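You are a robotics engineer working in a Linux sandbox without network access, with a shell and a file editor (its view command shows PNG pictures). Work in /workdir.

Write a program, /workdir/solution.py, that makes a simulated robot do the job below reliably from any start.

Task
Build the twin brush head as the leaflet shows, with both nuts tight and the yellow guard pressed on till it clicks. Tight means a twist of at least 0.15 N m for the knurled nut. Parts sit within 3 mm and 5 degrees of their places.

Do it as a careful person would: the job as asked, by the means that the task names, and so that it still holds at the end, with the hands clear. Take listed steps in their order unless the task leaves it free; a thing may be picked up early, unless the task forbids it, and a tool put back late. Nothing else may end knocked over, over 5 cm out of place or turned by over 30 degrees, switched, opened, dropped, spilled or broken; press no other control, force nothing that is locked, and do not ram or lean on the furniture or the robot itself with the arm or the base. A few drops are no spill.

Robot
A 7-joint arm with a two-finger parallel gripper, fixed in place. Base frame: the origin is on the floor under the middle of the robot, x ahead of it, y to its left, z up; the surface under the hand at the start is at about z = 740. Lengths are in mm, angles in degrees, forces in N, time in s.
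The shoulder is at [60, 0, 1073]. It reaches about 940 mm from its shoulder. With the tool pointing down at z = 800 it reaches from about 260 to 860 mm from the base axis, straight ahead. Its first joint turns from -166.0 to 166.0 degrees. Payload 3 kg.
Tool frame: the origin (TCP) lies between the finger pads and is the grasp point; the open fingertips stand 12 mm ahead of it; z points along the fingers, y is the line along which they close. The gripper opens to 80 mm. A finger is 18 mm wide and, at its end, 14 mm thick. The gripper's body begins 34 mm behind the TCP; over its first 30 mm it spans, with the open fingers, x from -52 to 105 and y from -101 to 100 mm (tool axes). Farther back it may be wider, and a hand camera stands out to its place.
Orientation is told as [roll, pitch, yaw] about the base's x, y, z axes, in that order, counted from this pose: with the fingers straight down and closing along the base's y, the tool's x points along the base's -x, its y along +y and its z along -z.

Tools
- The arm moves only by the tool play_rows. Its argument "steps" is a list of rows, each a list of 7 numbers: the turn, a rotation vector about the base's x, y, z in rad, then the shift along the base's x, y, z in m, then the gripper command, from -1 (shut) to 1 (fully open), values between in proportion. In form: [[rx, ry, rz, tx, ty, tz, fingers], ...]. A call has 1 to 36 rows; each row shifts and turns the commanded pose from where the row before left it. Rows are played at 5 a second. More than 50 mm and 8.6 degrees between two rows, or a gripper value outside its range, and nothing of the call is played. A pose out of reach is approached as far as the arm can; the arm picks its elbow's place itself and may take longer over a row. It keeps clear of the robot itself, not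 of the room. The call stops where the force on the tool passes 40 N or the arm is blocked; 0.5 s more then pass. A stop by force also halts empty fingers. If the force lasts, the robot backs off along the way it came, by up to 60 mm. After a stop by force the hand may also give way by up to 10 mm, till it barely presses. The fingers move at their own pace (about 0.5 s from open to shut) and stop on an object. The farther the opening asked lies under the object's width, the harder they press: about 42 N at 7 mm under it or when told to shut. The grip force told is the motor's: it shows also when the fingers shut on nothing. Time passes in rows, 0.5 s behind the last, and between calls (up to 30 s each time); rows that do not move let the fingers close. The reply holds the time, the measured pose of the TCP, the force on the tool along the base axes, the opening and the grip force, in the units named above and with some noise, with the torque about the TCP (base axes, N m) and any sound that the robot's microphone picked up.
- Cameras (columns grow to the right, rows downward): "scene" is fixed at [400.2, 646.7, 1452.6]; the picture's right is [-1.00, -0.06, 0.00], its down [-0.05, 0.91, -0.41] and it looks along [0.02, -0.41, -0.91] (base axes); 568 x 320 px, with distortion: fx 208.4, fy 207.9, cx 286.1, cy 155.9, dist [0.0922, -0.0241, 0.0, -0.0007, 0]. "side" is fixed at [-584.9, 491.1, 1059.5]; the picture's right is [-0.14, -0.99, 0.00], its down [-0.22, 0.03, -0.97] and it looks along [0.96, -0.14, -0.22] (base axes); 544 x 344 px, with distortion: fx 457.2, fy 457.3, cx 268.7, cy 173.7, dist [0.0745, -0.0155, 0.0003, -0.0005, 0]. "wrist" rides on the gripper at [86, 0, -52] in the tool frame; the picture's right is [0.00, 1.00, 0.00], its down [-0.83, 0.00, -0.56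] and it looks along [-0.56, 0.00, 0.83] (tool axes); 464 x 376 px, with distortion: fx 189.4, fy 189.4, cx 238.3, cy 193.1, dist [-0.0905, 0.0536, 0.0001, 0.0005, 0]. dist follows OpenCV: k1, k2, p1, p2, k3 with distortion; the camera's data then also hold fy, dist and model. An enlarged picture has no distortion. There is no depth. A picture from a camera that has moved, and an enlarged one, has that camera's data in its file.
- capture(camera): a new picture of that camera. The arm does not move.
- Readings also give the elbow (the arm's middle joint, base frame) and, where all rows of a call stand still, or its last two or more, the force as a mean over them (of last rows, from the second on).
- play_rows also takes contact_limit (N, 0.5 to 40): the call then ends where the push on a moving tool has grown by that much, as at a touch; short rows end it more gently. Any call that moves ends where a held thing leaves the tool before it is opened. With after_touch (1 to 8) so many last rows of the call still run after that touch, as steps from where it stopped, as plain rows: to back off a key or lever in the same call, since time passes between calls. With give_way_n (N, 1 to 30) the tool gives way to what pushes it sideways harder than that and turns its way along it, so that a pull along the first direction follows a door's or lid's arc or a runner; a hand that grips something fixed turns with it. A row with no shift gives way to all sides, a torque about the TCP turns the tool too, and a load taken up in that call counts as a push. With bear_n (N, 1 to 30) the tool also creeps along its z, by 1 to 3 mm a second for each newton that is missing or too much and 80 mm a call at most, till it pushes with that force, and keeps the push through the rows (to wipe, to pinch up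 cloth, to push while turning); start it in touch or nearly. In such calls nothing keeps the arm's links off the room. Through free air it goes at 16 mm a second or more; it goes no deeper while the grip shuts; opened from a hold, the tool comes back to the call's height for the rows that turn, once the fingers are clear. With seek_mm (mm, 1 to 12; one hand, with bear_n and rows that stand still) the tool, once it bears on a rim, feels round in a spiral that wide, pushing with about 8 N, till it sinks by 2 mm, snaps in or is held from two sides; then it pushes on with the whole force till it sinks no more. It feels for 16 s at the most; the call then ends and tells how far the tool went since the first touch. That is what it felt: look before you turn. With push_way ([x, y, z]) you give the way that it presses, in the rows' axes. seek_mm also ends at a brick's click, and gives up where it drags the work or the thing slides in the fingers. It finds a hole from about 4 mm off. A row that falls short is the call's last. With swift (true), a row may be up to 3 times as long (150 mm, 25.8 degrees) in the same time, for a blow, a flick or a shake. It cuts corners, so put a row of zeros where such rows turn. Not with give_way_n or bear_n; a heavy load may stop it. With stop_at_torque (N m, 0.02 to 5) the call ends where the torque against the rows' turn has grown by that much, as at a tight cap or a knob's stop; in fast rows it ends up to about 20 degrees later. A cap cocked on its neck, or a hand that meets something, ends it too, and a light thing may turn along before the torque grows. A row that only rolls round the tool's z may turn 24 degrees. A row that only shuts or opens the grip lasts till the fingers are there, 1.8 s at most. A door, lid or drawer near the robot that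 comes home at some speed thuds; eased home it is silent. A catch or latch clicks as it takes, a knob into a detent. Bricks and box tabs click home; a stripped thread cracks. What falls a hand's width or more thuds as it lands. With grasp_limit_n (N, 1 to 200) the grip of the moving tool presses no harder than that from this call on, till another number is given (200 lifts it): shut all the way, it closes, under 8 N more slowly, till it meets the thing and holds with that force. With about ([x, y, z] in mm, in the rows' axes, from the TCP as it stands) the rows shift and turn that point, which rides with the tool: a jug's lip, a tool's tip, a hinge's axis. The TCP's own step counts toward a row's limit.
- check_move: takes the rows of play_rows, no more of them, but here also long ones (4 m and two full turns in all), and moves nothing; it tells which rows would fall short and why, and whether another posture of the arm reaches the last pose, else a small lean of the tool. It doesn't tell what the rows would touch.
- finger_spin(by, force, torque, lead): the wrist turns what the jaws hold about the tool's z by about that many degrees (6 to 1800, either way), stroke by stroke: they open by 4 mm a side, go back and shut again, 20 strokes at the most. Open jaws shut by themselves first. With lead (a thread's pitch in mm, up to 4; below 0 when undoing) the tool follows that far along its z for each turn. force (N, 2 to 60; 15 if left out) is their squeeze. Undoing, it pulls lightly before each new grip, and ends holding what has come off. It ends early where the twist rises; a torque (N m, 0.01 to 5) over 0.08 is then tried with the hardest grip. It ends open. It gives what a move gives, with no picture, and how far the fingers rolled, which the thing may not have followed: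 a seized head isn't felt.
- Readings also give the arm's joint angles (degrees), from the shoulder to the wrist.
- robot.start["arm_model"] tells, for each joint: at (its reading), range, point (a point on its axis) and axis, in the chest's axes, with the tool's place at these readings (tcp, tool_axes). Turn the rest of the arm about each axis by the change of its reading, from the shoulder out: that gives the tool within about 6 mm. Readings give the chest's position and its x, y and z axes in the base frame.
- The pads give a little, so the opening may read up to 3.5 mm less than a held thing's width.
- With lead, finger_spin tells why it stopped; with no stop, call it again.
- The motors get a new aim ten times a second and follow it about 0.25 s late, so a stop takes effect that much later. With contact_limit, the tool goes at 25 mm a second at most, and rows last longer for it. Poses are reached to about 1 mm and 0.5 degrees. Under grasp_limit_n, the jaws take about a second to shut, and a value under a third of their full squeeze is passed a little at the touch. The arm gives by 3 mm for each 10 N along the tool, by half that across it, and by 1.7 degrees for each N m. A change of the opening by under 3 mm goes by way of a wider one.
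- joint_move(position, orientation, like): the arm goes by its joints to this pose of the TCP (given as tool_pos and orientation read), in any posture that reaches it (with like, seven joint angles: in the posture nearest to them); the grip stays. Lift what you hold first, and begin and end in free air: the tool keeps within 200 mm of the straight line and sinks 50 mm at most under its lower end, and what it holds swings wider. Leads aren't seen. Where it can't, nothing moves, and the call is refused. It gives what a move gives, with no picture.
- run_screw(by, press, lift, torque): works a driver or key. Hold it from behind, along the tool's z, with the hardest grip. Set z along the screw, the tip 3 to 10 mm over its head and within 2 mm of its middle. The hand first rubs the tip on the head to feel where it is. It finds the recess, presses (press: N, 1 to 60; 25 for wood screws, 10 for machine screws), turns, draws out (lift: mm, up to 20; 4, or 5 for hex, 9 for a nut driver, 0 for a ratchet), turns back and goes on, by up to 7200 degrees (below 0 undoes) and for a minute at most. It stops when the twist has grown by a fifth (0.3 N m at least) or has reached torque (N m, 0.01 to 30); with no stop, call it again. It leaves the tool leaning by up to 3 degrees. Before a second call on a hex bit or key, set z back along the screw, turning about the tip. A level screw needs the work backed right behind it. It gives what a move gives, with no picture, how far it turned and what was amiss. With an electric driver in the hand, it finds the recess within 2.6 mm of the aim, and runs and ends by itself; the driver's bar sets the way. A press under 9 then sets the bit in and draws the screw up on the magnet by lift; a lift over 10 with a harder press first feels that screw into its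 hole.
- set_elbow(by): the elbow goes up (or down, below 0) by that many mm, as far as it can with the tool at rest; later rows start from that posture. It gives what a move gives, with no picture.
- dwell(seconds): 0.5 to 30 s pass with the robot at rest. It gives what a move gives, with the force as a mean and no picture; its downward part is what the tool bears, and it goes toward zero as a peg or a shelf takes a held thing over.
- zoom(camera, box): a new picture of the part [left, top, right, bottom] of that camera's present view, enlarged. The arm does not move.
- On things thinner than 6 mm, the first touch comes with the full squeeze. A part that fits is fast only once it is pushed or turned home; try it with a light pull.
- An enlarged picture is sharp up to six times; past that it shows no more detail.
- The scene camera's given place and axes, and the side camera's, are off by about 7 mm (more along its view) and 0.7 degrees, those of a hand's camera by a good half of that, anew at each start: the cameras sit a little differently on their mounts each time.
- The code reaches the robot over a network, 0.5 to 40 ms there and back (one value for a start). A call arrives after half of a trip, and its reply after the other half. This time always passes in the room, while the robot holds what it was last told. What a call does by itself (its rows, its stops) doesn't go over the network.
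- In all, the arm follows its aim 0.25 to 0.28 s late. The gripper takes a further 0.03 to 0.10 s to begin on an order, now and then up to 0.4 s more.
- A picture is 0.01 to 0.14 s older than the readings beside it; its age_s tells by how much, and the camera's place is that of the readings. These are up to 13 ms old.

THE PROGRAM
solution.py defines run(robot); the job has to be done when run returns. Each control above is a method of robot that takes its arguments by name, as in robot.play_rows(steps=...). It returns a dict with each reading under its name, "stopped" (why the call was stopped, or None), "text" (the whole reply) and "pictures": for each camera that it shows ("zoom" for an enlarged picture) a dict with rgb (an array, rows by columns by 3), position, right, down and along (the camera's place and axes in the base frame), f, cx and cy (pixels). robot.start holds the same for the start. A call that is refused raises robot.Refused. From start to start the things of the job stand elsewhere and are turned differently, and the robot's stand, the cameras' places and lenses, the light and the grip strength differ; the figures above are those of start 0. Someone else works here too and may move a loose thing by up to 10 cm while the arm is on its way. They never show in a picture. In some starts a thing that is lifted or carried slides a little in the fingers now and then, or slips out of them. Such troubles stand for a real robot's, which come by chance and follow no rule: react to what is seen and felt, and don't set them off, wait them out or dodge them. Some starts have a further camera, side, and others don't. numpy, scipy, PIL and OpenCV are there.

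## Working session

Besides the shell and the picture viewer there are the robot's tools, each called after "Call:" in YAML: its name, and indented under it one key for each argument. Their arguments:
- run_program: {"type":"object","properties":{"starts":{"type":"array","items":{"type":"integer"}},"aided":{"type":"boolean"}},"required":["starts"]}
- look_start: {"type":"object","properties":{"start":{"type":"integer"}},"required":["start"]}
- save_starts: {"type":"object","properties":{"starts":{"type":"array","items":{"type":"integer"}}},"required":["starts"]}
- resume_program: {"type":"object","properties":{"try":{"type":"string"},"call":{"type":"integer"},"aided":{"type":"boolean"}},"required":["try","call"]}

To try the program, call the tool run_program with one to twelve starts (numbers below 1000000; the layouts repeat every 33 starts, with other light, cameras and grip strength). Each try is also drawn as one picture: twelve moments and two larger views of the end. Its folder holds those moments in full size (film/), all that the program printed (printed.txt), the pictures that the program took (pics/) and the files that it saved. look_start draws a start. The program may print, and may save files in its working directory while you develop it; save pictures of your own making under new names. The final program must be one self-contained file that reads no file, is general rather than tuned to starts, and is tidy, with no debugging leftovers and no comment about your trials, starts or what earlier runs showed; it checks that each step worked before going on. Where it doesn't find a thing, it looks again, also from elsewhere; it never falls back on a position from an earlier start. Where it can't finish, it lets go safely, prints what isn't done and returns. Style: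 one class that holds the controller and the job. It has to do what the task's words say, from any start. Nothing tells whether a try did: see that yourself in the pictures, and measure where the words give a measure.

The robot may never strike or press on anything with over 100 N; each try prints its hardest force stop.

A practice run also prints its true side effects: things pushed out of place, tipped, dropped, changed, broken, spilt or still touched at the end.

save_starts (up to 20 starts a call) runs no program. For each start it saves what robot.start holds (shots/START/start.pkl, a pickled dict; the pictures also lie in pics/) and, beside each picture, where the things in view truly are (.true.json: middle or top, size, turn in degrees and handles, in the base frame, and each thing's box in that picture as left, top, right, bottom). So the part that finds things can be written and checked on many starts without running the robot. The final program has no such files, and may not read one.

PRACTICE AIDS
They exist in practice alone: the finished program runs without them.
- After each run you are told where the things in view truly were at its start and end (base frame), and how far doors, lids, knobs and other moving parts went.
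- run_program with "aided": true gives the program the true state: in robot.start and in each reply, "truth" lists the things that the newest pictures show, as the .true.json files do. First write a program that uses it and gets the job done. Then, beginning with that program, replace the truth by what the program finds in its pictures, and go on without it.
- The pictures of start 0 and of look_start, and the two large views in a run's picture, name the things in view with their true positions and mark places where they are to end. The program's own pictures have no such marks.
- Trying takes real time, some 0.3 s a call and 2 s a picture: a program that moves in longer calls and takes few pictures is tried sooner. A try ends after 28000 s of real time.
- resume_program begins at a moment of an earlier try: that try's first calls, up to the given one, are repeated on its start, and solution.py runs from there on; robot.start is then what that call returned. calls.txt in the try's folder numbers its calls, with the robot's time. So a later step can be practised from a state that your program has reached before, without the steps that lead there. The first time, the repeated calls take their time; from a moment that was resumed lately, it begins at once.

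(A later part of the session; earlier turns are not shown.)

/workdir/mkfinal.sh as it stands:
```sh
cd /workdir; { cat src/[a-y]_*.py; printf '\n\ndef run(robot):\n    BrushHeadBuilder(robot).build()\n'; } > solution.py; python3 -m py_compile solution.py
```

Call:
run_program:
  starts: [618249,971919,863152,784019,736137,749239,843224,839034,744886,791054,750531,874975]

```text
start 618249: the program ran to its end; ended at 1166 s after 552 calls; force stops 0; side effects: none; picture: runs/041_start618249/film.png
truly, at the start (base frame, mm): steel wire wheel middle [41.0, 653.0, 747.0], turned -75.0 degrees; spacer collar middle [480.0, 323.0, 747.0], turned -157.0 degrees; steel wire wheel middle [199.0, 513.0, 747.0], turned 73.0 degrees; spacer collar middle [290.0, 381.0, 747.0], turned 160.0 degrees; brass wire wheel middle [287.0, 816.0, 747.0], turned -18.0 degrees; spacer collar middle [490.0, 619.0, 747.0], turned -177.0 degrees; brass wire wheel middle [425.0, 727.0, 747.0], turned 23.0 degrees; spacer collar middle [647.0, 512.0, 747.0], turned 68.0 degrees; red nylon wheel middle [231.0, 727.0, 747.0], turned -14.0 degrees; spacer collar middle [290.0, 461.0, 747.0], turned -156.0 degrees; red nylon wheel middle [248.0, 605.0, 747.0], turned 17.0 degrees; spacer collar middle [618.0, 411.0, 747.0], turned -101.0 degrees; guide roller middle [671.0, 328.0, 760.0], turned -127.0 degrees; guide roller middle [557.0, 523.0, 760.0], turned -76.0 degrees; knurled nut middle [506.0, 275.0, 750.0], turned -150.0 degrees; knurled nut middle [753.0, 406.0, 750.0], turned 71.0 degrees
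truly, at the end (base frame, mm): steel wire wheel middle [399.0, 527.0, 804.0], turned -46.0 degrees; spacer collar middle [365.0, 561.0, 832.0], turned -105.0 degrees; steel wire wheel middle [365.0, 562.0, 790.0], turned 74.0 degrees; spacer collar middle [399.0, 527.0, 818.0], turned -105.0 degrees; brass wire wheel middle [365.0, 561.0, 818.0], turned -165.0 degrees; spacer collar middle [365.0, 562.0, 804.0], turned 75.0 degrees; brass wire wheel middle [399.0, 527.0, 832.0], turned 75.0 degrees; spacer collar middle [400.0, 527.0, 846.0], turned 135.0 degrees; red nylon wheel middle [399.0, 527.0, 860.0], turned 13.0 degrees; spacer collar middle [399.0, 527.0, 790.0], turned -46.0 degrees; red nylon wheel middle [365.0, 562.0, 846.0], turned 135.0 degrees; spacer collar middle [365.0, 562.0, 860.0], turned -105.0 degrees; guide roller middle [357.0, 496.0, 800.0], turned -156.0 degrees; guide roller middle [333.0, 520.0, 800.0], turned 146.0 degrees; knurled nut middle [365.0, 562.0, 878.0], turned -92.0 degrees; knurled nut middle [399.0, 527.0, 878.0], turned 1.0 degrees
done 17 real 1274 rescue:bra@68 setdown:bra@105 ex:bra@148 rescue:bra@148 setdown:bra@171 ex:bra@207 rescue:gua@1060 setdown:gua@1075 ex:gua@1104 heard:snap@1158

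start 971919: the program ran to its end; ended at 1316 s after 602 calls; force stops 0; side effects: none; picture: runs/041_start971919/film.png
truly, at the start (base frame, mm): steel wire wheel middle [179.0, 551.0, 747.0], turned 159.0 degrees; spacer collar middle [363.0, 283.0, 747.0], turned -7.0 degrees; steel wire wheel middle [73.0, 477.0, 747.0], turned 102.0 degrees; spacer collar middle [317.0, 318.0, 747.0], turned 132.0 degrees; brass wire wheel middle [213.0, 404.0, 747.0], turned 125.0 degrees; spacer collar middle [745.0, 431.0, 747.0], turned 140.0 degrees; brass wire wheel middle [86.0, 631.0, 747.0], turned -58.0 degrees; spacer collar middle [373.0, 330.0, 747.0], turned 57.0 degrees; red nylon wheel middle [99.0, 349.0, 747.0], turned -118.0 degrees; spacer collar middle [424.0, 309.0, 747.0], turned 116.0 degrees; red nylon wheel middle [341.0, 658.0, 747.0], turned -163.0 degrees; spacer collar middle [478.0, 622.0, 747.0], turned -125.0 degrees; guide roller middle [427.0, 598.0, 760.0], turned -119.0 degrees; guide roller middle [553.0, 599.0, 760.0], turned 71.0 degrees; knurled nut middle [634.0, 658.0, 750.0], turned 168.0 degrees; knurled nut middle [438.0, 359.0, 750.0], turned -44.0 degrees
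truly, at the end (base frame, mm): steel wire wheel middle [361.0, 505.0, 790.0], turned -120.0 degrees; spacer collar middle [361.0, 505.0, 860.0], turned 60.0 degrees; steel wire wheel middle [409.0, 504.0, 804.0], turned 180.0 degrees; spacer collar middle [361.0, 505.0, 832.0], turned -120.0 degrees; brass wire wheel middle [361.0, 505.0, 818.0], turned 180.0 degrees; spacer collar middle [410.0, 505.0, 846.0], turned -120.0 degrees; brass wire wheel middle [410.0, 505.0, 832.0], turned 0.0 degrees; spacer collar middle [361.0, 505.0, 804.0], turned 121.0 degrees; red nylon wheel middle [410.0, 505.0, 860.0], turned -60.0 degrees; spacer collar middle [410.0, 504.0, 818.0], turned -120.0 degrees; red nylon wheel middle [361.0, 505.0, 846.0], turned -120.0 degrees; spacer collar middle [410.0, 504.0, 790.0], turned 180.0 degrees; guide roller middle [368.0, 453.0, 800.0], turned 80.0 degrees; guide roller middle [402.0, 453.0, 800.0], turned 77.0 degrees; knurled nut middle [410.0, 505.0, 878.0], turned 77.0 degrees; knurled nut middle [361.0, 505.0, 878.0], turned 49.0 degrees
done 17 real 1430 rescue:col@68 setdown:col@98 STOP: the held thing left the tool;@110 survey@147 ex:col@172 noplan@172 rescue:gua@172 setdown:gua@188 ex:gua@224 rescue:nut@224 setdown:nut@251 ex:nut@286 slid:ste@394 STOP: the held thing left the tool;@567 heard:thud@567 unseated@571 unseated@591 unseated@594 survey@629 ex:col@657 heard:snap@1307

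start 863152: the program ran to its end; ended at 1255 s after 616 calls; force stops 0; side effects: none; picture: runs/041_start863152/film.png
truly, at the start (base frame, mm): steel wire wheel middle [327.0, 591.0, 747.0], turned -19.0 degrees; spacer collar middle [490.0, 78.0, 747.0], turned -127.0 degrees; steel wire wheel middle [354.0, 472.0, 747.0], turned 179.0 degrees; spacer collar middle [535.0, 145.0, 747.0], turned 138.0 degrees; brass wire wheel middle [443.0, 584.0, 747.0], turned -74.0 degrees; spacer collar middle [405.0, -1.0, 747.0], turned -134.0 degrees; brass wire wheel middle [634.0, 627.0, 747.0], turned -151.0 degrees; spacer collar middle [311.0, -21.0, 747.0], turned 115.0 degrees; red nylon wheel middle [630.0, 528.0, 747.0], turned 174.0 degrees; spacer collar middle [401.0, 365.0, 747.0], turned -49.0 degrees; red nylon wheel middle [623.0, 437.0, 747.0], turned 86.0 degrees; spacer collar middle [601.0, -2.0, 747.0], turned 129.0 degrees; guide roller middle [305.0, 202.0, 760.0], turned 53.0 degrees; guide roller middle [376.0, 76.0, 760.0], turned 58.0 degrees; knurled nut middle [424.0, 201.0, 750.0], turned -96.0 degrees; knurled nut middle [741.0, -78.0, 750.0], turned 106.0 degrees
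truly, at the end (base frame, mm): steel wire wheel middle [505.0, 291.0, 804.0], turned -30.0 degrees; spacer collar middle [505.0, 340.0, 832.0], turned -91.0 degrees; steel wire wheel middle [505.0, 340.0, 790.0], turned 150.0 degrees; spacer collar middle [505.0, 340.0, 804.0], turned -89.0 degrees; brass wire wheel middle [505.0, 339.0, 818.0], turned -90.0 degrees; spacer collar middle [505.0, 340.0, 860.0], turned -90.0 degrees; brass wire wheel middle [505.0, 291.0, 832.0], turned 30.0 degrees; spacer collar middle [505.0, 291.0, 818.0], turned -150.0 degrees; red nylon wheel middle [505.0, 290.0, 860.0], turned -150.0 degrees; spacer collar middle [505.0, 291.0, 790.0], turned 29.0 degrees; red nylon wheel middle [505.0, 340.0, 846.0], turned 90.0 degrees; spacer collar middle [505.0, 290.0, 846.0], turned 150.0 degrees; guide roller middle [453.0, 332.0, 800.0], turned -12.0 degrees; guide roller middle [453.0, 298.0, 800.0], turned -3.0 degrees; knurled nut middle [505.0, 340.0, 878.0], turned -70.0 degrees; knurled nut middle [505.0, 291.0, 878.0], turned 157.0 degrees
done 17 real 1378 ex:-@97 ex:bra@112 noplan@112 rescue:col@112 setdown:col@135 ex:col@174 survey@403 ex:-@431 ex:bra@447 rescue:bra@447 setdown:bra@468 ex:bra@505 setdown:gua@1161 ex:gua@1195 heard:snap@1249

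start 784019: the program ran to its end; ended at 1342 s after 674 calls; force stops 0; side effects: none; picture: runs/041_start784019/film.png
truly, at the start (base frame, mm): steel wire wheel middle [653.0, 319.0, 747.0], turned -77.0 degrees; spacer collar middle [752.0, 193.0, 747.0], turned 134.0 degrees; steel wire wheel middle [456.0, 333.0, 747.0], turned 127.0 degrees; spacer collar middle [441.0, 220.0, 747.0], turned 158.0 degrees; brass wire wheel middle [469.0, 430.0, 747.0], turned -59.0 degrees; spacer collar middle [429.0, -134.0, 747.0], turned -110.0 degrees; brass wire wheel middle [637.0, 457.0, 747.0], turned -121.0 degrees; spacer collar middle [587.0, -121.0, 747.0], turned -111.0 degrees; red nylon wheel middle [565.0, 278.0, 747.0], turned -177.0 degrees; spacer collar middle [492.0, -216.0, 747.0], turned 87.0 degrees; red nylon wheel middle [437.0, 130.0, 747.0], turned 63.0 degrees; spacer collar middle [504.0, 45.0, 747.0], turned -5.0 degrees; guide roller middle [453.0, -34.0, 760.0], turned -145.0 degrees; guide roller middle [527.0, -46.0, 760.0], turned -122.0 degrees; knurled nut middle [662.0, -162.0, 750.0], turned 168.0 degrees; knurled nut middle [743.0, -115.0, 750.0], turned 151.0 degrees
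truly, at the end (base frame, mm): steel wire wheel middle [605.0, 140.0, 790.0], turned 150.0 degrees; spacer collar middle [605.0, 140.0, 804.0], turned -90.0 degrees; steel wire wheel middle [605.0, 91.0, 804.0], turned 150.0 degrees; spacer collar middle [605.0, 91.0, 818.0], turned 150.0 degrees; brass wire wheel middle [605.0, 91.0, 832.0], turned -90.0 degrees; spacer collar middle [605.0, 91.0, 846.0], turned -30.0 degrees; brass wire wheel middle [605.0, 140.0, 818.0], turned -90.0 degrees; spacer collar middle [605.0, 140.0, 832.0], turned -30.0 degrees; red nylon wheel middle [605.0, 140.0, 846.0], turned -30.0 degrees; spacer collar middle [605.0, 140.0, 860.0], turned 90.0 degrees; red nylon wheel middle [605.0, 90.0, 860.0], turned 90.0 degrees; spacer collar middle [605.0, 91.0, 790.0], turned 29.0 degrees; guide roller middle [553.0, 98.0, 800.0], turned 175.0 degrees; guide roller middle [553.0, 132.0, 800.0], turned -162.0 degrees; knurled nut middle [605.0, 91.0, 878.0], turned -102.0 degrees; knurled nut middle [605.0, 140.0, 878.0], turned 178.0 degrees
done 17 real 1422 STOP: the held thing left the tool;@101 heard:thud@101 unseated@102 unseated@124 unseated@127 survey@163 ex:ste@188 slid:bra@421 setdown:bra@422 ex:bra@451 nograsp:col@572 survey@613 ex:col@639 heard:thud@727 STOP: the held thing left the tool;@728 inplace:False@759 survey@797 ex:nut@823 heard:snap@1336

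start 736137: the program ran to its end; ended at 1017 s after 490 calls; force stops 0; side effects: none; picture: runs/041_start736137/film.png
truly, at the start (base frame, mm): steel wire wheel middle [370.0, -171.0, 747.0], turned -45.0 degrees; spacer collar middle [460.0, -497.0, 747.0], turned -92.0 degrees; steel wire wheel middle [772.0, -234.0, 747.0], turned -53.0 degrees; spacer collar middle [341.0, -551.0, 747.0], turned 125.0 degrees; brass wire wheel middle [596.0, -239.0, 747.0], turned -52.0 degrees; spacer collar middle [206.0, -286.0, 747.0], turned -171.0 degrees; brass wire wheel middle [487.0, -23.0, 747.0], turned -121.0 degrees; spacer collar middle [168.0, -449.0, 747.0], turned -157.0 degrees; red nylon wheel middle [664.0, -130.0, 747.0], turned -31.0 degrees; spacer collar middle [524.0, -396.0, 747.0], turned 44.0 degrees; red nylon wheel middle [297.0, -400.0, 747.0], turned -80.0 degrees; spacer collar middle [117.0, -484.0, 747.0], turned -178.0 degrees; guide roller middle [251.0, -494.0, 760.0], turned -24.0 degrees; guide roller middle [218.0, -521.0, 760.0], turned 130.0 degrees; knurled nut middle [322.0, -296.0, 750.0], turned 125.0 degrees; knurled nut middle [217.0, -349.0, 750.0], turned 52.0 degrees
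truly, at the end (base frame, mm): steel wire wheel middle [456.0, -329.0, 790.0], turned -15.0 degrees; spacer collar middle [455.0, -329.0, 804.0], turned -132.0 degrees; steel wire wheel middle [421.0, -364.0, 804.0], turned -15.0 degrees; spacer collar middle [421.0, -364.0, 818.0], turned -135.0 degrees; brass wire wheel middle [456.0, -329.0, 818.0], turned -15.0 degrees; spacer collar middle [455.0, -329.0, 832.0], turned -76.0 degrees; brass wire wheel middle [421.0, -364.0, 832.0], turned -135.0 degrees; spacer collar middle [421.0, -364.0, 846.0], turned -75.0 degrees; red nylon wheel middle [421.0, -364.0, 860.0], turned -15.0 degrees; spacer collar middle [421.0, -364.0, 790.0], turned -75.0 degrees; red nylon wheel middle [456.0, -329.0, 846.0], turned -15.0 degrees; spacer collar middle [455.0, -329.0, 860.0], turned -75.0 degrees; guide roller middle [413.0, -298.0, 800.0], turned -130.0 degrees; guide roller middle [390.0, -321.0, 800.0], turned 109.0 degrees; knurled nut middle [456.0, -329.0, 878.0], turned -171.0 degrees; knurled nut middle [421.0, -364.0, 878.0], turned 117.0 degrees
done 17 real 1175 rescue:gua@68 setdown:gua@96 ex:gua@126 heard:snap@1009

start 749239: the program ran to its end; ended at 1023 s after 502 calls; force stops 0; side effects: none; picture: runs/041_start749239/film.png
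truly, at the start (base frame, mm): steel wire wheel middle [600.0, -9.0, 747.0], turned 51.0 degrees; spacer collar middle [629.0, -413.0, 747.0], turned 82.0 degrees; steel wire wheel middle [582.0, -121.0, 747.0], turned 48.0 degrees; spacer collar middle [320.0, -414.0, 747.0], turned 101.0 degrees; brass wire wheel middle [697.0, -50.0, 747.0], turned -116.0 degrees; spacer collar middle [465.0, -549.0, 747.0], turned 166.0 degrees; brass wire wheel middle [813.0, -204.0, 747.0], turned 133.0 degrees; spacer collar middle [182.0, -433.0, 747.0], turned 55.0 degrees; red nylon wheel middle [479.0, -189.0, 747.0], turned -110.0 degrees; spacer collar middle [499.0, -488.0, 747.0], turned -91.0 degrees; red nylon wheel middle [668.0, -267.0, 747.0], turned 37.0 degrees; spacer collar middle [284.0, -331.0, 747.0], turned -18.0 degrees; guide roller middle [314.0, -510.0, 760.0], turned -69.0 degrees; guide roller middle [344.0, -314.0, 760.0], turned 120.0 degrees; knurled nut middle [233.0, -584.0, 750.0], turned 3.0 degrees; knurled nut middle [385.0, -440.0, 750.0], turned -35.0 degrees
truly, at the end (base frame, mm): steel wire wheel middle [492.0, -364.0, 804.0], turned 45.0 degrees; spacer collar middle [492.0, -364.0, 790.0], turned -135.0 degrees; steel wire wheel middle [526.0, -329.0, 790.0], turned 45.0 degrees; spacer collar middle [491.0, -364.0, 846.0], turned 165.0 degrees; brass wire wheel middle [491.0, -364.0, 832.0], turned -135.0 degrees; spacer collar middle [492.0, -364.0, 818.0], turned -135.0 degrees; brass wire wheel middle [526.0, -329.0, 818.0], turned 165.0 degrees; spacer collar middle [526.0, -330.0, 860.0], turned 104.0 degrees; red nylon wheel middle [526.0, -329.0, 846.0], turned -15.0 degrees; spacer collar middle [527.0, -330.0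, 804.0], turned -75.0 degrees; red nylon wheel middle [491.0, -364.0, 860.0], turned 105.0 degrees; spacer collar middle [526.0, -329.0, 832.0], turned 45.0 degrees; guide roller middle [460.0, -322.0, 800.0], turned -96.0 degrees; guide roller middle [484.0, -298.0, 800.0], turned 76.0 degrees; knurled nut middle [492.0, -364.0, 878.0], turned 127.0 degrees; knurled nut middle [526.0, -329.0, 878.0], turned -2.0 degrees
done 17 real 1164 nograsp:col@246 survey@285 ex:col@309 heard:snap@1015

start 843224: the program ran to its end; ended at 1002 s after 557 calls; force stops 0; side effects: none; picture: runs/041_start843224/film.png
truly, at the start (base frame, mm): steel wire wheel middle [272.0, 821.0, 747.0], turned 91.0 degrees; spacer collar middle [184.0, 498.0, 747.0], turned 89.0 degrees; steel wire wheel middle [350.0, 346.0, 747.0], turned -61.0 degrees; spacer collar middle [588.0, 347.0, 747.0], turned 14.0 degrees; brass wire wheel middle [94.0, 700.0, 747.0], turned -138.0 degrees; spacer collar middle [626.0, 453.0, 747.0], turned -81.0 degrees; brass wire wheel middle [180.0, 621.0, 747.0], turned -132.0 degrees; spacer collar middle [538.0, 206.0, 747.0], turned -124.0 degrees; red nylon wheel middle [129.0, 814.0, 747.0], turned 136.0 degrees; spacer collar middle [500.0, 453.0, 747.0], turned -141.0 degrees; red nylon wheel middle [378.0, 716.0, 747.0], turned -100.0 degrees; spacer collar middle [318.0, 441.0, 747.0], turned 40.0 degrees; guide roller middle [467.0, 390.0, 760.0], turned 141.0 degrees; guide roller middle [551.0, 441.0, 760.0], turned -92.0 degrees; knurled nut middle [412.0, 214.0, 750.0], turned 39.0 degrees; knurled nut middle [507.0, 308.0, 750.0], turned -154.0 degrees
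truly, at the end (base frame, mm): steel wire wheel middle [274.0, 857.0, 747.0], turned 53.0 degrees; spacer collar middle [329.0, 597.0, 804.0], turned 135.0 degrees; steel wire wheel middle [329.0, 597.0, 790.0], turned 15.0 degrees; spacer collar middle [588.0, 347.0, 747.0], turned 14.0 degrees; brass wire wheel middle [94.0, 700.0, 747.0], turned -138.0 degrees; spacer collar middle [626.0, 453.0, 747.0], turned -81.0 degrees; brass wire wheel middle [180.0, 621.0, 747.0], turned -132.0 degrees; spacer collar middle [538.0, 206.0, 747.0], turned -124.0 degrees; red nylon wheel middle [199.0, 725.0, 747.0], turned 94.0 degrees; spacer collar middle [500.0, 453.0, 747.0], turned -141.0 degrees; red nylon wheel middle [378.0, 716.0, 747.0], turned -100.0 degrees; spacer collar middle [364.0, 563.0, 790.0], turned 75.0 degrees; guide roller middle [467.0, 390.0, 760.0], turned 141.0 degrees; guide roller middle [551.0, 441.0, 760.0], turned -92.0 degrees; knurled nut middle [412.0, 214.0, 750.0], turned 39.0 degrees; knurled nut middle [507.0, 308.0, 750.0], turned -154.0 degrees
Stopped: the steel wheel of layer 2 on the right could not be fitted. Not done: the steel wheel of layer 2 on the right, the brass wheel of layer 3 on the left, the collar of layer 3 on the right, the collar of layer 4 on the left, the brass wheel of layer 4 on the right, the red wheel of layer 5 on the left, the collar of layer 5 on the right, the collar of layer 6 on the left, the red wheel of layer 6 on the right, the left nut, the right nut, the left roller, the right roller, the guard.
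done 3 real 938 ex:-@103 ex:red@118 rescue:red@118 setdown:red@138 ex:red@169 rescue:ste@169 survey@228 ex:ste@250 noplan@250 ex:-@268 survey@399 ex:ste@424 noplan@424 ex:-@442 survey@503 ex:ste@528 noplan@528 ex:-@546 survey@603 ex:ste@628 noplan@628 ex:-@647 ex:-@668 survey@726 ex:ste@750 noplan@750 ex:-@769 survey@829 ex:ste@857 noplan@857 ex:-@879 survey@938 ex:ste@962 noplan@962 ex:-@980

start 839034: the program ran to its end; ended at 1058 s after 510 calls; force stops 0; side effects: none; picture: runs/041_start839034/film.png
truly, at the start (base frame, mm): steel wire wheel middle [211.0, 409.0, 747.0], turned -145.0 degrees; spacer collar middle [323.0, 447.0, 747.0], turned -13.0 degrees; steel wire wheel middle [68.0, 439.0, 747.0], turned 115.0 degrees; spacer collar middle [365.0, 137.0, 747.0], turned -147.0 degrees; brass wire wheel middle [143.0, 548.0, 747.0], turned 39.0 degrees; spacer collar middle [609.0, 313.0, 747.0], turned 31.0 degrees; brass wire wheel middle [354.0, 633.0, 747.0], turned 33.0 degrees; spacer collar middle [637.0, 69.0, 747.0], turned -106.0 degrees; red nylon wheel middle [259.0, 589.0, 747.0], turned 48.0 degrees; spacer collar middle [351.0, 279.0, 747.0], turned 95.0 degrees; red nylon wheel middle [255.0, 300.0, 747.0], turned 56.0 degrees; spacer collar middle [506.0, 222.0, 747.0], turned 1.0 degrees; guide roller middle [789.0, 280.0, 760.0], turned 35.0 degrees; guide roller middle [492.0, 47.0, 760.0], turned -158.0 degrees; knurled nut middle [766.0, 230.0, 750.0], turned 151.0 degrees; knurled nut middle [370.0, 200.0, 750.0], turned 136.0 degrees
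truly, at the end (base frame, mm): steel wire wheel middle [400.0, 385.0, 790.0], turned -105.0 degrees; spacer collar middle [400.0, 385.0, 804.0], turned 135.0 degrees; steel wire wheel middle [435.0, 350.0, 804.0], turned 135.0 degrees; spacer collar middle [435.0, 350.0, 846.0], turned -105.0 degrees; brass wire wheel middle [435.0, 350.0, 832.0], turned 75.0 degrees; spacer collar middle [400.0, 385.0, 832.0], turned -165.0 degrees; brass wire wheel middle [400.0, 385.0, 818.0], turned 75.0 degrees; spacer collar middle [401.0, 385.0, 860.0], turned -105.0 degrees; red nylon wheel middle [435.0, 350.0, 860.0], turned 75.0 degrees; spacer collar middle [435.0, 351.0, 790.0], turned 136.0 degrees; red nylon wheel middle [401.0, 385.0, 846.0], turned 135.0 degrees; spacer collar middle [435.0, 350.0, 818.0], turned -165.0 degrees; guide roller middle [392.0, 319.0, 800.0], turned 24.0 degrees; guide roller middle [369.0, 343.0, 800.0], turned -167.0 degrees; knurled nut middle [435.0, 350.0, 878.0], turned -128.0 degrees; knurled nut middle [400.0, 385.0, 878.0], turned -167.0 degrees
done 17 real 1199 STOP: the held thing left the tool;@240 heard:thud@240 unseated@244 unseated@263 unseated@266 survey@303 ex:col@328 slid:rol@991 heard:snap@1052

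start 744886: the program ran to its end; ended at 1308 s after 736 calls; force stops 0; side effects: none; picture: runs/041_start744886/film.png
truly, at the start (base frame, mm): steel wire wheel middle [637.0, 109.0, 747.0], turned 156.0 degrees; spacer collar middle [326.0, -516.0, 747.0], turned 110.0 degrees; steel wire wheel middle [524.0, 101.0, 747.0], turned -68.0 degrees; spacer collar middle [402.0, -273.0, 747.0], turned 149.0 degrees; brass wire wheel middle [354.0, 66.0, 747.0], turned 6.0 degrees; spacer collar middle [457.0, -73.0, 747.0], turned -88.0 degrees; brass wire wheel middle [452.0, 201.0, 747.0], turned -76.0 degrees; spacer collar middle [314.0, -13.0, 747.0], turned -5.0 degrees; red nylon wheel middle [467.0, 5.0, 747.0], turned -180.0 degrees; spacer collar middle [648.0, -438.0, 747.0], turned -159.0 degrees; red nylon wheel middle [610.0, -23.0, 747.0], turned -26.0 degrees; spacer collar middle [620.0, -174.0, 747.0], turned -147.0 degrees; guide roller middle [601.0, -251.0, 760.0], turned 62.0 degrees; guide roller middle [585.0, -561.0, 760.0], turned 117.0 degrees; knurled nut middle [326.0, -453.0, 750.0], turned 150.0 degrees; knurled nut middle [480.0, -505.0, 750.0], turned 161.0 degrees
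truly, at the end (base frame, mm): steel wire wheel middle [505.0, -210.0, 804.0], turned -150.0 degrees; spacer collar middle [505.0, -161.0, 832.0], turned -90.0 degrees; steel wire wheel middle [505.0, -160.0, 790.0], turned -30.0 degrees; spacer collar middle [505.0, -210.0, 818.0], turned -90.0 degrees; brass wire wheel middle [505.0, -160.0, 818.0], turned 30.0 degrees; brass wire wheel middle [505.0, -209.0, 832.0], turned -30.0 degrees; spacer collar middle [505.0, -210.0, 846.0], turned 30.0 degrees; red nylon wheel middle [467.0, 5.0, 747.0], turned -180.0 degrees; spacer collar middle [692.0, -592.0, 752.0], turned -165.0 degrees; red nylon wheel middle [505.0, -160.0, 846.0], turned 30.0 degrees; spacer collar middle [505.0, -210.0, 790.0], turned 150.0 degrees; guide roller middle [601.0, -251.0, 760.0], turned 62.0 degrees; guide roller middle [585.0, -561.0, 760.0], turned 117.0 degrees; knurled nut middle [326.0, -453.0, 750.0], turned 150.0 degrees; knurled nut middle [480.0, -505.0, 750.0], turned 161.0 degrees; yellow guard middle [451.0, -367.0, 788.0], turned -145.0 degrees
Stopped: the collar of layer 6 on the left could not be fitted. Not done: the collar of layer 6 on the left, the red wheel of layer 6 on the right, the left nut, the right nut, the left roller, the right roller, the guard.
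done 10 real 1186 rescue:col@66 setdown:col@102 ex:col@137 STOP: the held thing left the tool;@328 heard:thud@328 unseated@333 unseated@352 unseated@355 survey@396 ex:-@423 ex:col@442 noplan@442 survey@621 ex:-@652 ex:col@674 noplan@674 survey@737 ex:-@766 ex:col@786 noplan@786 ex:-@809 survey@874 ex:-@902 ex:col@925 noplan@925 survey@989 ex:-@1015 ex:col@1032 noplan@1032 survey@1091 ex:-@1117 ex:col@1134 noplan@1134 ex:-@1152 ex:-@1174 survey@1238 ex:-@1266 ex:col@1289 noplan@1289

start 791054: the program ran to its end; ended at 1146 s after 545 calls; force stops 0; side effects: none; picture: runs/041_start791054/film.png
truly, at the start (base frame, mm): steel wire wheel middle [766.0, 404.0, 747.0], turned -20.0 degrees; spacer collar middle [664.0, 340.0, 747.0], turned -108.0 degrees; steel wire wheel middle [509.0, 296.0, 747.0], turned -105.0 degrees; spacer collar middle [443.0, -170.0, 747.0], turned 12.0 degrees; brass wire wheel middle [615.0, 423.0, 747.0], turned -164.0 degrees; spacer collar middle [616.0, -128.0, 747.0], turned -156.0 degrees; brass wire wheel middle [787.0, 254.0, 747.0], turned 58.0 degrees; spacer collar middle [634.0, -186.0, 747.0], turned -65.0 degrees; red nylon wheel middle [616.0, 506.0, 747.0], turned -96.0 degrees; spacer collar middle [609.0, 283.0, 747.0], turned -29.0 degrees; red nylon wheel middle [488.0, 398.0, 747.0], turned -138.0 degrees; spacer collar middle [657.0, 29.0, 747.0], turned 116.0 degrees; guide roller middle [819.0, 126.0, 760.0], turned -5.0 degrees; guide roller middle [459.0, -58.0, 760.0], turned 37.0 degrees; knurled nut middle [553.0, -127.0, 750.0], turned -11.0 degrees; knurled nut middle [538.0, 65.0, 750.0], turned 156.0 degrees
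truly, at the end (base frame, mm): steel wire wheel middle [655.0, 141.0, 804.0], turned 30.0 degrees; spacer collar middle [655.0, 141.0, 818.0], turned 30.0 degrees; steel wire wheel middle [655.0, 190.0, 790.0], turned -90.0 degrees; spacer collar middle [655.0, 190.0, 860.0], turned 90.0 degrees; brass wire wheel middle [655.0, 190.0, 818.0], turned -150.0 degrees; spacer collar middle [655.0, 190.0, 832.0], turned -150.0 degrees; brass wire wheel middle [655.0, 141.0, 832.0], turned -90.0 degrees; spacer collar middle [655.0, 141.0, 846.0], turned -30.0 degrees; red nylon wheel middle [655.0, 140.0, 860.0], turned -90.0 degrees; spacer collar middle [655.0, 141.0, 790.0], turned 149.0 degrees; red nylon wheel middle [655.0, 190.0, 846.0], turned -149.0 degrees; spacer collar middle [655.0, 189.0, 804.0], turned 150.0 degrees; guide roller middle [603.0, 182.0, 800.0], turned -45.0 degrees; guide roller middle [603.0, 148.0, 800.0], turned -1.0 degrees; knurled nut middle [655.0, 141.0, 878.0], turned 54.0 degrees; knurled nut middle [655.0, 190.0, 878.0], turned -168.0 degrees
done 17 real 1231 rescue:ste@69 setdown:ste@104 ex:ste@143 nograsp:bra@275 survey@310 ex:bra@332 rescue:bra@332 setdown:bra@352 ex:bra@393 heard:snap@1137

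start 750531: the program ran to its end; ended at 985 s after 467 calls; force stops 0; side effects: none; picture: runs/041_start750531/film.png
truly, at the start (base frame, mm): steel wire wheel middle [451.0, 357.0, 747.0], turned -157.0 degrees; spacer collar middle [648.0, -146.0, 747.0], turned 116.0 degrees; steel wire wheel middle [662.0, 356.0, 747.0], turned -177.0 degrees; spacer collar middle [660.0, 127.0, 747.0], turned -180.0 degrees; brass wire wheel middle [390.0, 472.0, 747.0], turned 13.0 degrees; spacer collar middle [440.0, -89.0, 747.0], turned 58.0 degrees; brass wire wheel middle [548.0, 474.0, 747.0], turned -103.0 degrees; spacer collar middle [561.0, 34.0, 747.0], turned -21.0 degrees; red nylon wheel middle [348.0, 363.0, 747.0], turned 52.0 degrees; spacer collar middle [412.0, 28.0, 747.0], turned -90.0 degrees; red nylon wheel middle [568.0, 350.0, 747.0], turned 65.0 degrees; spacer collar middle [628.0, 13.0, 747.0], turned -69.0 degrees; guide roller middle [383.0, 78.0, 760.0], turned 67.0 degrees; guide roller middle [417.0, -34.0, 760.0], turned 101.0 degrees; knurled nut middle [578.0, -146.0, 750.0], turned 70.0 degrees; knurled nut middle [570.0, -86.0, 750.0], turned 114.0 degrees
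truly, at the end (base frame, mm): steel wire wheel middle [555.0, 240.0, 790.0], turned 90.0 degrees; spacer collar middle [555.0, 239.0, 860.0], turned -150.0 degrees; steel wire wheel middle [555.0, 191.0, 804.0], turned -90.0 degrees; spacer collar middle [555.0, 191.0, 790.0], turned 149.0 degrees; brass wire wheel middle [555.0, 190.0, 832.0], turned 30.0 degrees; brass wire wheel middle [555.0, 240.0, 818.0], turned -90.0 degrees; spacer collar middle [555.0, 240.0, 804.0], turned 30.0 degrees; red nylon wheel middle [555.0, 190.0, 860.0], turned 150.0 degrees; red nylon wheel middle [555.0, 240.0, 846.0], turned -150.0 degrees; spacer collar middle [555.0, 191.0, 818.0], turned -30.0 degrees; guide roller middle [503.0, 232.0, 800.0], turned 8.0 degrees; guide roller middle [503.0, 198.0, 800.0], turned 61.0 degrees; knurled nut middle [555.0, 190.0, 878.0], turned -160.0 degrees; knurled nut middle [555.0, 239.0, 878.0], turned 152.0 degrees; yellow guard middle [589.0, 215.0, 828.0], turned -90.0 degrees; brush head gearbox middle [550.0, 215.0, 810.0], turned -90.0 degrees
done 17 real 1119 rescue:gua@878 setdown:gua@893 ex:gua@924 heard:snap@978

start 874975: the program ran to its end; ended at 990 s after 478 calls; force stops 0; side effects: none; picture: runs/041_start874975/film.png
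truly, at the start (base frame, mm): steel wire wheel middle [298.0, 528.0, 747.0], turned -124.0 degrees; spacer collar middle [578.0, 355.0, 747.0], turned 69.0 degrees; steel wire wheel middle [192.0, 595.0, 747.0], turned 107.0 degrees; spacer collar middle [407.0, 406.0, 747.0], turned 168.0 degrees; brass wire wheel middle [244.0, 691.0, 747.0], turned 36.0 degrees; spacer collar middle [625.0, 496.0, 747.0], turned -103.0 degrees; brass wire wheel middle [117.0, 784.0, 747.0], turned -65.0 degrees; spacer collar middle [341.0, 689.0, 747.0], turned -60.0 degrees; red nylon wheel middle [97.0, 669.0, 747.0], turned 69.0 degrees; spacer collar middle [216.0, 477.0, 747.0], turned -113.0 degrees; red nylon wheel middle [546.0, 620.0, 747.0], turned -62.0 degrees; spacer collar middle [428.0, 263.0, 747.0], turned 31.0 degrees; guide roller middle [524.0, 203.0, 760.0], turned 77.0 degrees; guide roller middle [499.0, 285.0, 760.0], turned 102.0 degrees; knurled nut middle [547.0, 307.0, 750.0], turned 114.0 degrees; knurled nut middle [597.0, 260.0, 750.0], turned 151.0 degrees
truly, at the end (base frame, mm): steel wire wheel middle [400.0, 597.0, 790.0], turned -45.0 degrees; spacer collar middle [400.0, 597.0, 832.0], turned 135.0 degrees; steel wire wheel middle [434.0, 563.0, 804.0], turned 135.0 degrees; spacer collar middle [400.0, 597.0, 804.0], turned -105.0 degrees; brass wire wheel middle [400.0, 597.0, 818.0], turned 75.0 degrees; spacer collar middle [400.0, 597.0, 860.0], turned 135.0 degrees; brass wire wheel middle [435.0, 562.0, 832.0], turned -45.0 degrees; spacer collar middle [435.0, 562.0, 790.0], turned 135.0 degrees; red nylon wheel middle [435.0, 562.0, 860.0], turned 74.0 degrees; spacer collar middle [435.0, 562.0, 818.0], turned -102.0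 degrees; red nylon wheel middle [400.0, 597.0, 846.0], turned -105.0 degrees; spacer collar middle [435.0, 562.0, 846.0], turned 135.0 degrees; guide roller middle [392.0, 531.0, 800.0], turned 54.0 degrees; guide roller middle [369.0, 555.0, 800.0], turned 70.0 degrees; knurled nut middle [400.0, 597.0, 878.0], turned -164.0 degrees; knurled nut middle [435.0, 562.0, 878.0], turned -122.0 degrees
done 17 real 1092 rescue:col@222 setdown:col@245 ex:col@280 heard:snap@985
```

```bash
cd /workdir; bash mkfinal.sh; grep -v "fit#" runs/041_start843224/dev.txt | head -40 | cut -c1-260; echo ......; grep -v "fit#" runs/041_start744886/dev.txt | sed -n '/thud/,$p' | head -24 | cut -c1-260; cat src/f_solid.py; sed -n 95,125p runs/041_start843224/calls.txt | tr '\n' ';'
```

```text
  squared 41.2 6.9
cal [346.2, 579.4, 314.9] 740.20 [-3.4, 2.5, 6.9, -0.0, -0.2, 0.0] 0.71
  squared -47.1 -3.5
survey#8 gu1.00 br1.00 ro0.98 co0.99 co0.99 ro0.98 st0.99 br0.93 st0.99 co0.93 co0.97 co0.93 nu0.99 co0.96 re0.55 nu0.98 missing ['red wheel'] spots ['[0.0, 0.0]', '[-318.2, 15.4]'] 2
  squared 46.4 7.0
examine#23 [0.0, 0.0] r 646 ['red0.00'] cpu 0.3 -> None
## ex:-
examine#27 [-318.2, 15.4] r 819 ['red1.11'] cpu 0.8 -> ('red wheel', '[-319.7, 11.1, 7.8]', 'up', [0.03, -0.01, 1.0])
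## ex:red
  plan_rescue red wheel ('[-318.2, 10.7, 17.7]', 'dir', [-0.2, 0.05, -0.98], 'line', [-0.25, -0.97, 0.0], 57.0)
## rescue:red
## setdown:red
  plan_set_down ('[-209.0, -1.9]', 'r', 739, 'z', '17.86', 'turn', 0, 'pitch', -10) gap 56.7
   stop t 152.2 kit [-205.7, -2.7, 18.9] o [0.2, -10.4, 79.0] F [0.2, 0.5, -0.1] gap 56.7 24.5 STOP r 6: F changed by as much as was asked; th
  release t 152.2 kit [-205.7, -2.7, 18.9] o [0.2, -10.4, 79.0] F [0.2, 0.5, -0.1] gap 56.7 24.5 STOP r 6: F changed by as much as was asked; th
   foot 1.06 elbow J3 -13.9
  rescued t 155.2 kit [-206.9, -2.7, 174.2] o [0.2, -10.4, 79.0] F [-0.3, -0.2, 0.3] gap 64.7 0.0 
examine#30 [-209.0, -1.9] r 739 ['red1.11'] cpu 1.0 -> ('red wheel', '[-206.8, -1.4, 7.3]', 'up', [-0.02, -0.01, 1.0])
## ex:red
  plan_rescue steel wheel ('[-222.4, 115.0, 16.7]', 'dir', [-0.14, 0.28, -0.95], 'line', [0.89, 0.46, 0.0], 57.0)
## rescue:ste
  RESCUE FAILED t 188.3 kit [-196.4, 65.1, 182.7] o [0.3, 17.8, -108.3] F [-0.5, 0.3, 0.8] gap 67.1 0.0 
  squared -41.1 -9.0
## survey
survey#34 gu0.96 br1.00 co0.99 ro0.97 co0.99 br0.94 ro0.97 st0.99 co0.92 co0.97 co0.92 nu0.99 re0.77 co0.96 re0.52 nu0.98 missing ['steel wheel'] spots ['[-247.4, 143.7]', '[0.0, 0.0]'] 2
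examine#49 [-247.4, 143.7] r 882 ['ste0.98'] cpu 0.9 -> ('steel wheel', '[-245.9, 144.4, 7.0]', 'up', [-0.05, 0.02, 1.0])
## ex:ste
  plan_rescue steel wheel None
## noplan
examine#52 [0.0, 0.0] r 646 ['ste0.00'] cpu 0.4 -> None
## ex:-
== the steel wheel of layer 1 on the left
grasp steel wheel [349.3, 344.2, 0.0] r 450 turn 35 along 0.0 t 274.7
  release t 302.7 kit [-23.3, 0.9, 107.4] o [0.8, -0.3, 161.7] F [0.2, 0.5, -0.6] gap 57.0 24.8 
   foot 91.50 elbow J3 12.2
== the collar of layer 1 on the right
grasp collar [317.3, 440.2, 0.0] r 510 turn 35 along 0.0 t 309.2
  release t 328.7 kit [24.8, 0.1, 109.5] o [-0.4, 0.2, 129.0] F [-0.4, 3.6, 0.6] gap 23.1 25.4 
   foot 93.04 elbow J3 6.2
== the collar of layer 2 on the left
......
## heard:thud
  release t 328.5 kit [185.8, 123.2, 180.8] o [-0.5, -0.4, 23.2] F [1.4, 2.4, 4.2] gap 0.2 23.2 STOP r 4: the held thing left the tool; the commanded pose is now
   foot 165.55 elbow J3 -23.4
## unseated
  pins [-1.0, -1.0, -0.5] [0.3  0.15 0.2 ] 1.0
## unseated
## unseated
  squared -40.4 -4.7
## survey
survey#66 gu0.98 nu0.99 ro0.99 re0.97 nu1.00 re0.95 ro0.94 co0.97 co0.97 br0.94 missing ['collar'] spots ['[0.0, 0.0]', '[403.1, 190.7]'] 2
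examine#81 [0.0, 0.0] r 482 ['col0.49'] cpu 2.6 -> None
## ex:-
examine#85 [403.1, 190.7] r 866 ['col1.19'] cpu 1.7 -> ('collar', '[406.9, 186.5, 12.1]', 'up', [-0.96, -0.29, 0.01])
## ex:col
  plan_rescue collar None
## noplan
  pins [-1.0, -1.0, -0.5] [0.33 0.08 0.1 ] 1.0
  squared -67.9 -21.6
grasp collar [325.8, -515.5, 0.0] r 580 turn 20 along 0.0 t 471.2
  release t 493.1 kit [-25.1, 0.4, 109.6] o [0.0, -0.5, 116.9] F [-0.2, 0.8, 0.6] gap 22.6 29.5 
   foot 95.13 elbow J3 8.3
== the brass wheel of layer 4 on the right
grasp brass wheel [451.8, 200.5, 0.0] r 440 turn 15 along 0.0 t 499.5
  release t 520.1 kit [25.0, -0.2, 108.7] o [0.0, 0.1, 82.3] F [-0.2, -1.2, -1.2] gap 56.9 28.3 

    # ------------------------------------------------------------------ what is in the way

    @staticmethod
    def filled(low, high, spacing=5.0):
        """Points that fill a box."""
        steps = [np.linspace(a, b, int(np.ceil((b - a) / spacing)) + 1) for a, b in zip(low, high)]
        return np.stack(np.meshgrid(*steps), -1).reshape(-1, 3)

    def drum(self, radius, bottom, top, centre=(0.0, 0.0)):
        """Points that fill an upright cylinder."""
        return np.vstack([self.ring(r, z, centre, int(1.4 * r) + 3) for r in np.arange(radius, 0, -5.0)
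                          for z in np.linspace(bottom, top, int((top - bottom) / 5) + 2)])

    def body(self, kind):
        """Points that fill a part, from its foot."""
        if kind != "guard":
            return self.drum(PARTS[kind].width / 2, 0, PARTS[kind].height)
        x, y = FLANGE_HALF
        return np.vstack([self.filled((-PLATE_HALF, PLATE_Y, 0), (PLATE_HALF, PLATE_Y, PLATE_Z)),
                          self.filled((-x, -y, 0), (x, y, FLANGE_Z))]
                         + [self.filled((end, WING_Y, 0), (end, PLATE_Y, PLATE_Z)) for end in (-PLATE_HALF, PLATE_HALF)])

    def solids(self):
        """Points that fill the housing, what is fitted to it, the leaflet and the parts of the stock."""
        kit = ([self.filled(*block) for block in BLOCKS]
               + [self.drum(7, DECK_Z, HEX_Z, xy) for xy in SPINDLES] + [self.drum(4, HEX_Z, STUD_Z, xy) for xy in SPINDLES]
               + [self.drum(4, DECK_Z, ROLLER_PIN_Z, xy) for xy in ROLLER_PINS]
               + [self.drum(4, DECK_Z, GUARD_PIN_Z, xy) for xy in GUARD_PINS]
               + [self.body(place.kind) + [*place.xy, place.seat] for place in self.fitted])
        return np.vstack([self.placed(self.kit, np.vstack(kit)), self.leaflet]
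                         + [self.placed(part.pose, self.body(part.kind)) for part in self.stock])

    def arm_for(self, point, axes):
        """The middles of the balls that stand for wrist and forearm at a pose of the tool; None if it is out of reach."""
        ahead, hub = axes[:, 2], point - WRIST_BACK * axes[:, 2]
        left = side = self.heading(self.bearing(hub) + 90)
        for _ in range(3):
            wrist = hub - WRIST_ASIDE * np.cross(ahead, side)
            span, line = np.linalg.norm(wrist - SHOULDER), self.unit(wrist - SHOULDER)
            bend = (np.arccos(min((span ** 2 + FOREARM ** 2 - UPPER_ARM ** 2) / (2 * span * FOREARM), 1))
                    + np.radians(FOREARM_KINK))
            forearm = np.cos(bend) * line + np.sin(bend) * self.unit(line * line[2] - [0, 0, 1])
            normal = np.cross(forearm, ahead)
            side = self.unit(normal * np.sign(normal @ left) + 0.15 * (left - (left @ ahead) * ahead))
        fold = np.degrees(np.arctan2(normal @ side, forearm @ ahead))
        turn = self.nearest_yaw(np.degrees(np.arctan2(-axes[:, 0] @ side, -axes[:, 0] @ np.cross(ahead, side))), 50)
        if (WRIST_NEAR < span < WRIST_FAR + 6 and -22 < fold < 135 and side @ left > 0.35
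                and YAW_RANGE[0] - 3 <= turn <= YAW_RANGE[1] + 3):
            return wrist - ARM[:, :1] * forearm + ARM[:, 1:2] * side
        return None

    @staticmethod
    def hand(opening):
        return np.vstack([FINGER + np.array([0, 0, 1, 1, 0]) * opening / 2, HAND])

    def hand_below(self, axes, opening):
        """How far the lowest point of the hand lies under the TCP."""
        (x, y, z), boxes = -axes[2], self.hand(opening)
        return np.max(np.maximum(boxes[:, 0] * x, boxes[:, 1] * x) + boxes[:, 3] * abs(y) + boxes[:, 4] * z)

    def clearance(self, points, point, axes, opening, arm=None):
        """The least distance from some points to the hand at a pose. That to the arm, known less well, counts a third."""
        x, y, z = ((points - point) @ axes).T[..., None]
        low, high, inner, outer, front = self.hand(opening).T
        gaps = np.maximum([np.maximum(low - x, x - high), np.maximum(inner - np.abs(y), np.abs(y) - outer), z - front], 0)
        least = np.sqrt(np.sum(gaps ** 2, 0).min(initial=1e4))
        return least if arm is None else ((cdist(points, arm) - ARM[:, 2]) / 3).min(initial=least)

    @staticmethod
    def around(points, centre, distance=330.0):
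        return points[np.linalg.norm(points[:, :2] - centre[:2], axis=1) < distance]
95 182.8 s play_rows;96 184.2 s play_rows;97 185.9 s play_rows;98 188.3 s play_rows;99 193.9 s play_rows;100 193.9 s zoom;101 196.0 s play_rows;102 196.0 s zoom;103 198.6 s play_rows;104 198.6 s zoom;105 201.1 s play_rows;106 203.1 s joint_move;107 204.2 s play_rows;108 204.2 s zoom;109 206.7 s play_rows;110 206.7 s zoom;111 208.8 s play_rows;112 208.9 s zoom;113 211.2 s play_rows;114 211.2 s zoom;115 213.5 s play_rows;116 213.5 s zoom;117 215.9 s play_rows;118 215.9 s zoom;119 218.0 s play_rows;120 218.0 s zoom;121 219.8 s play_rows;122 219.8 s zoom;123 221.9 s play_rows;124 221.9 s zoom;125 224.0 s play_rows;
```

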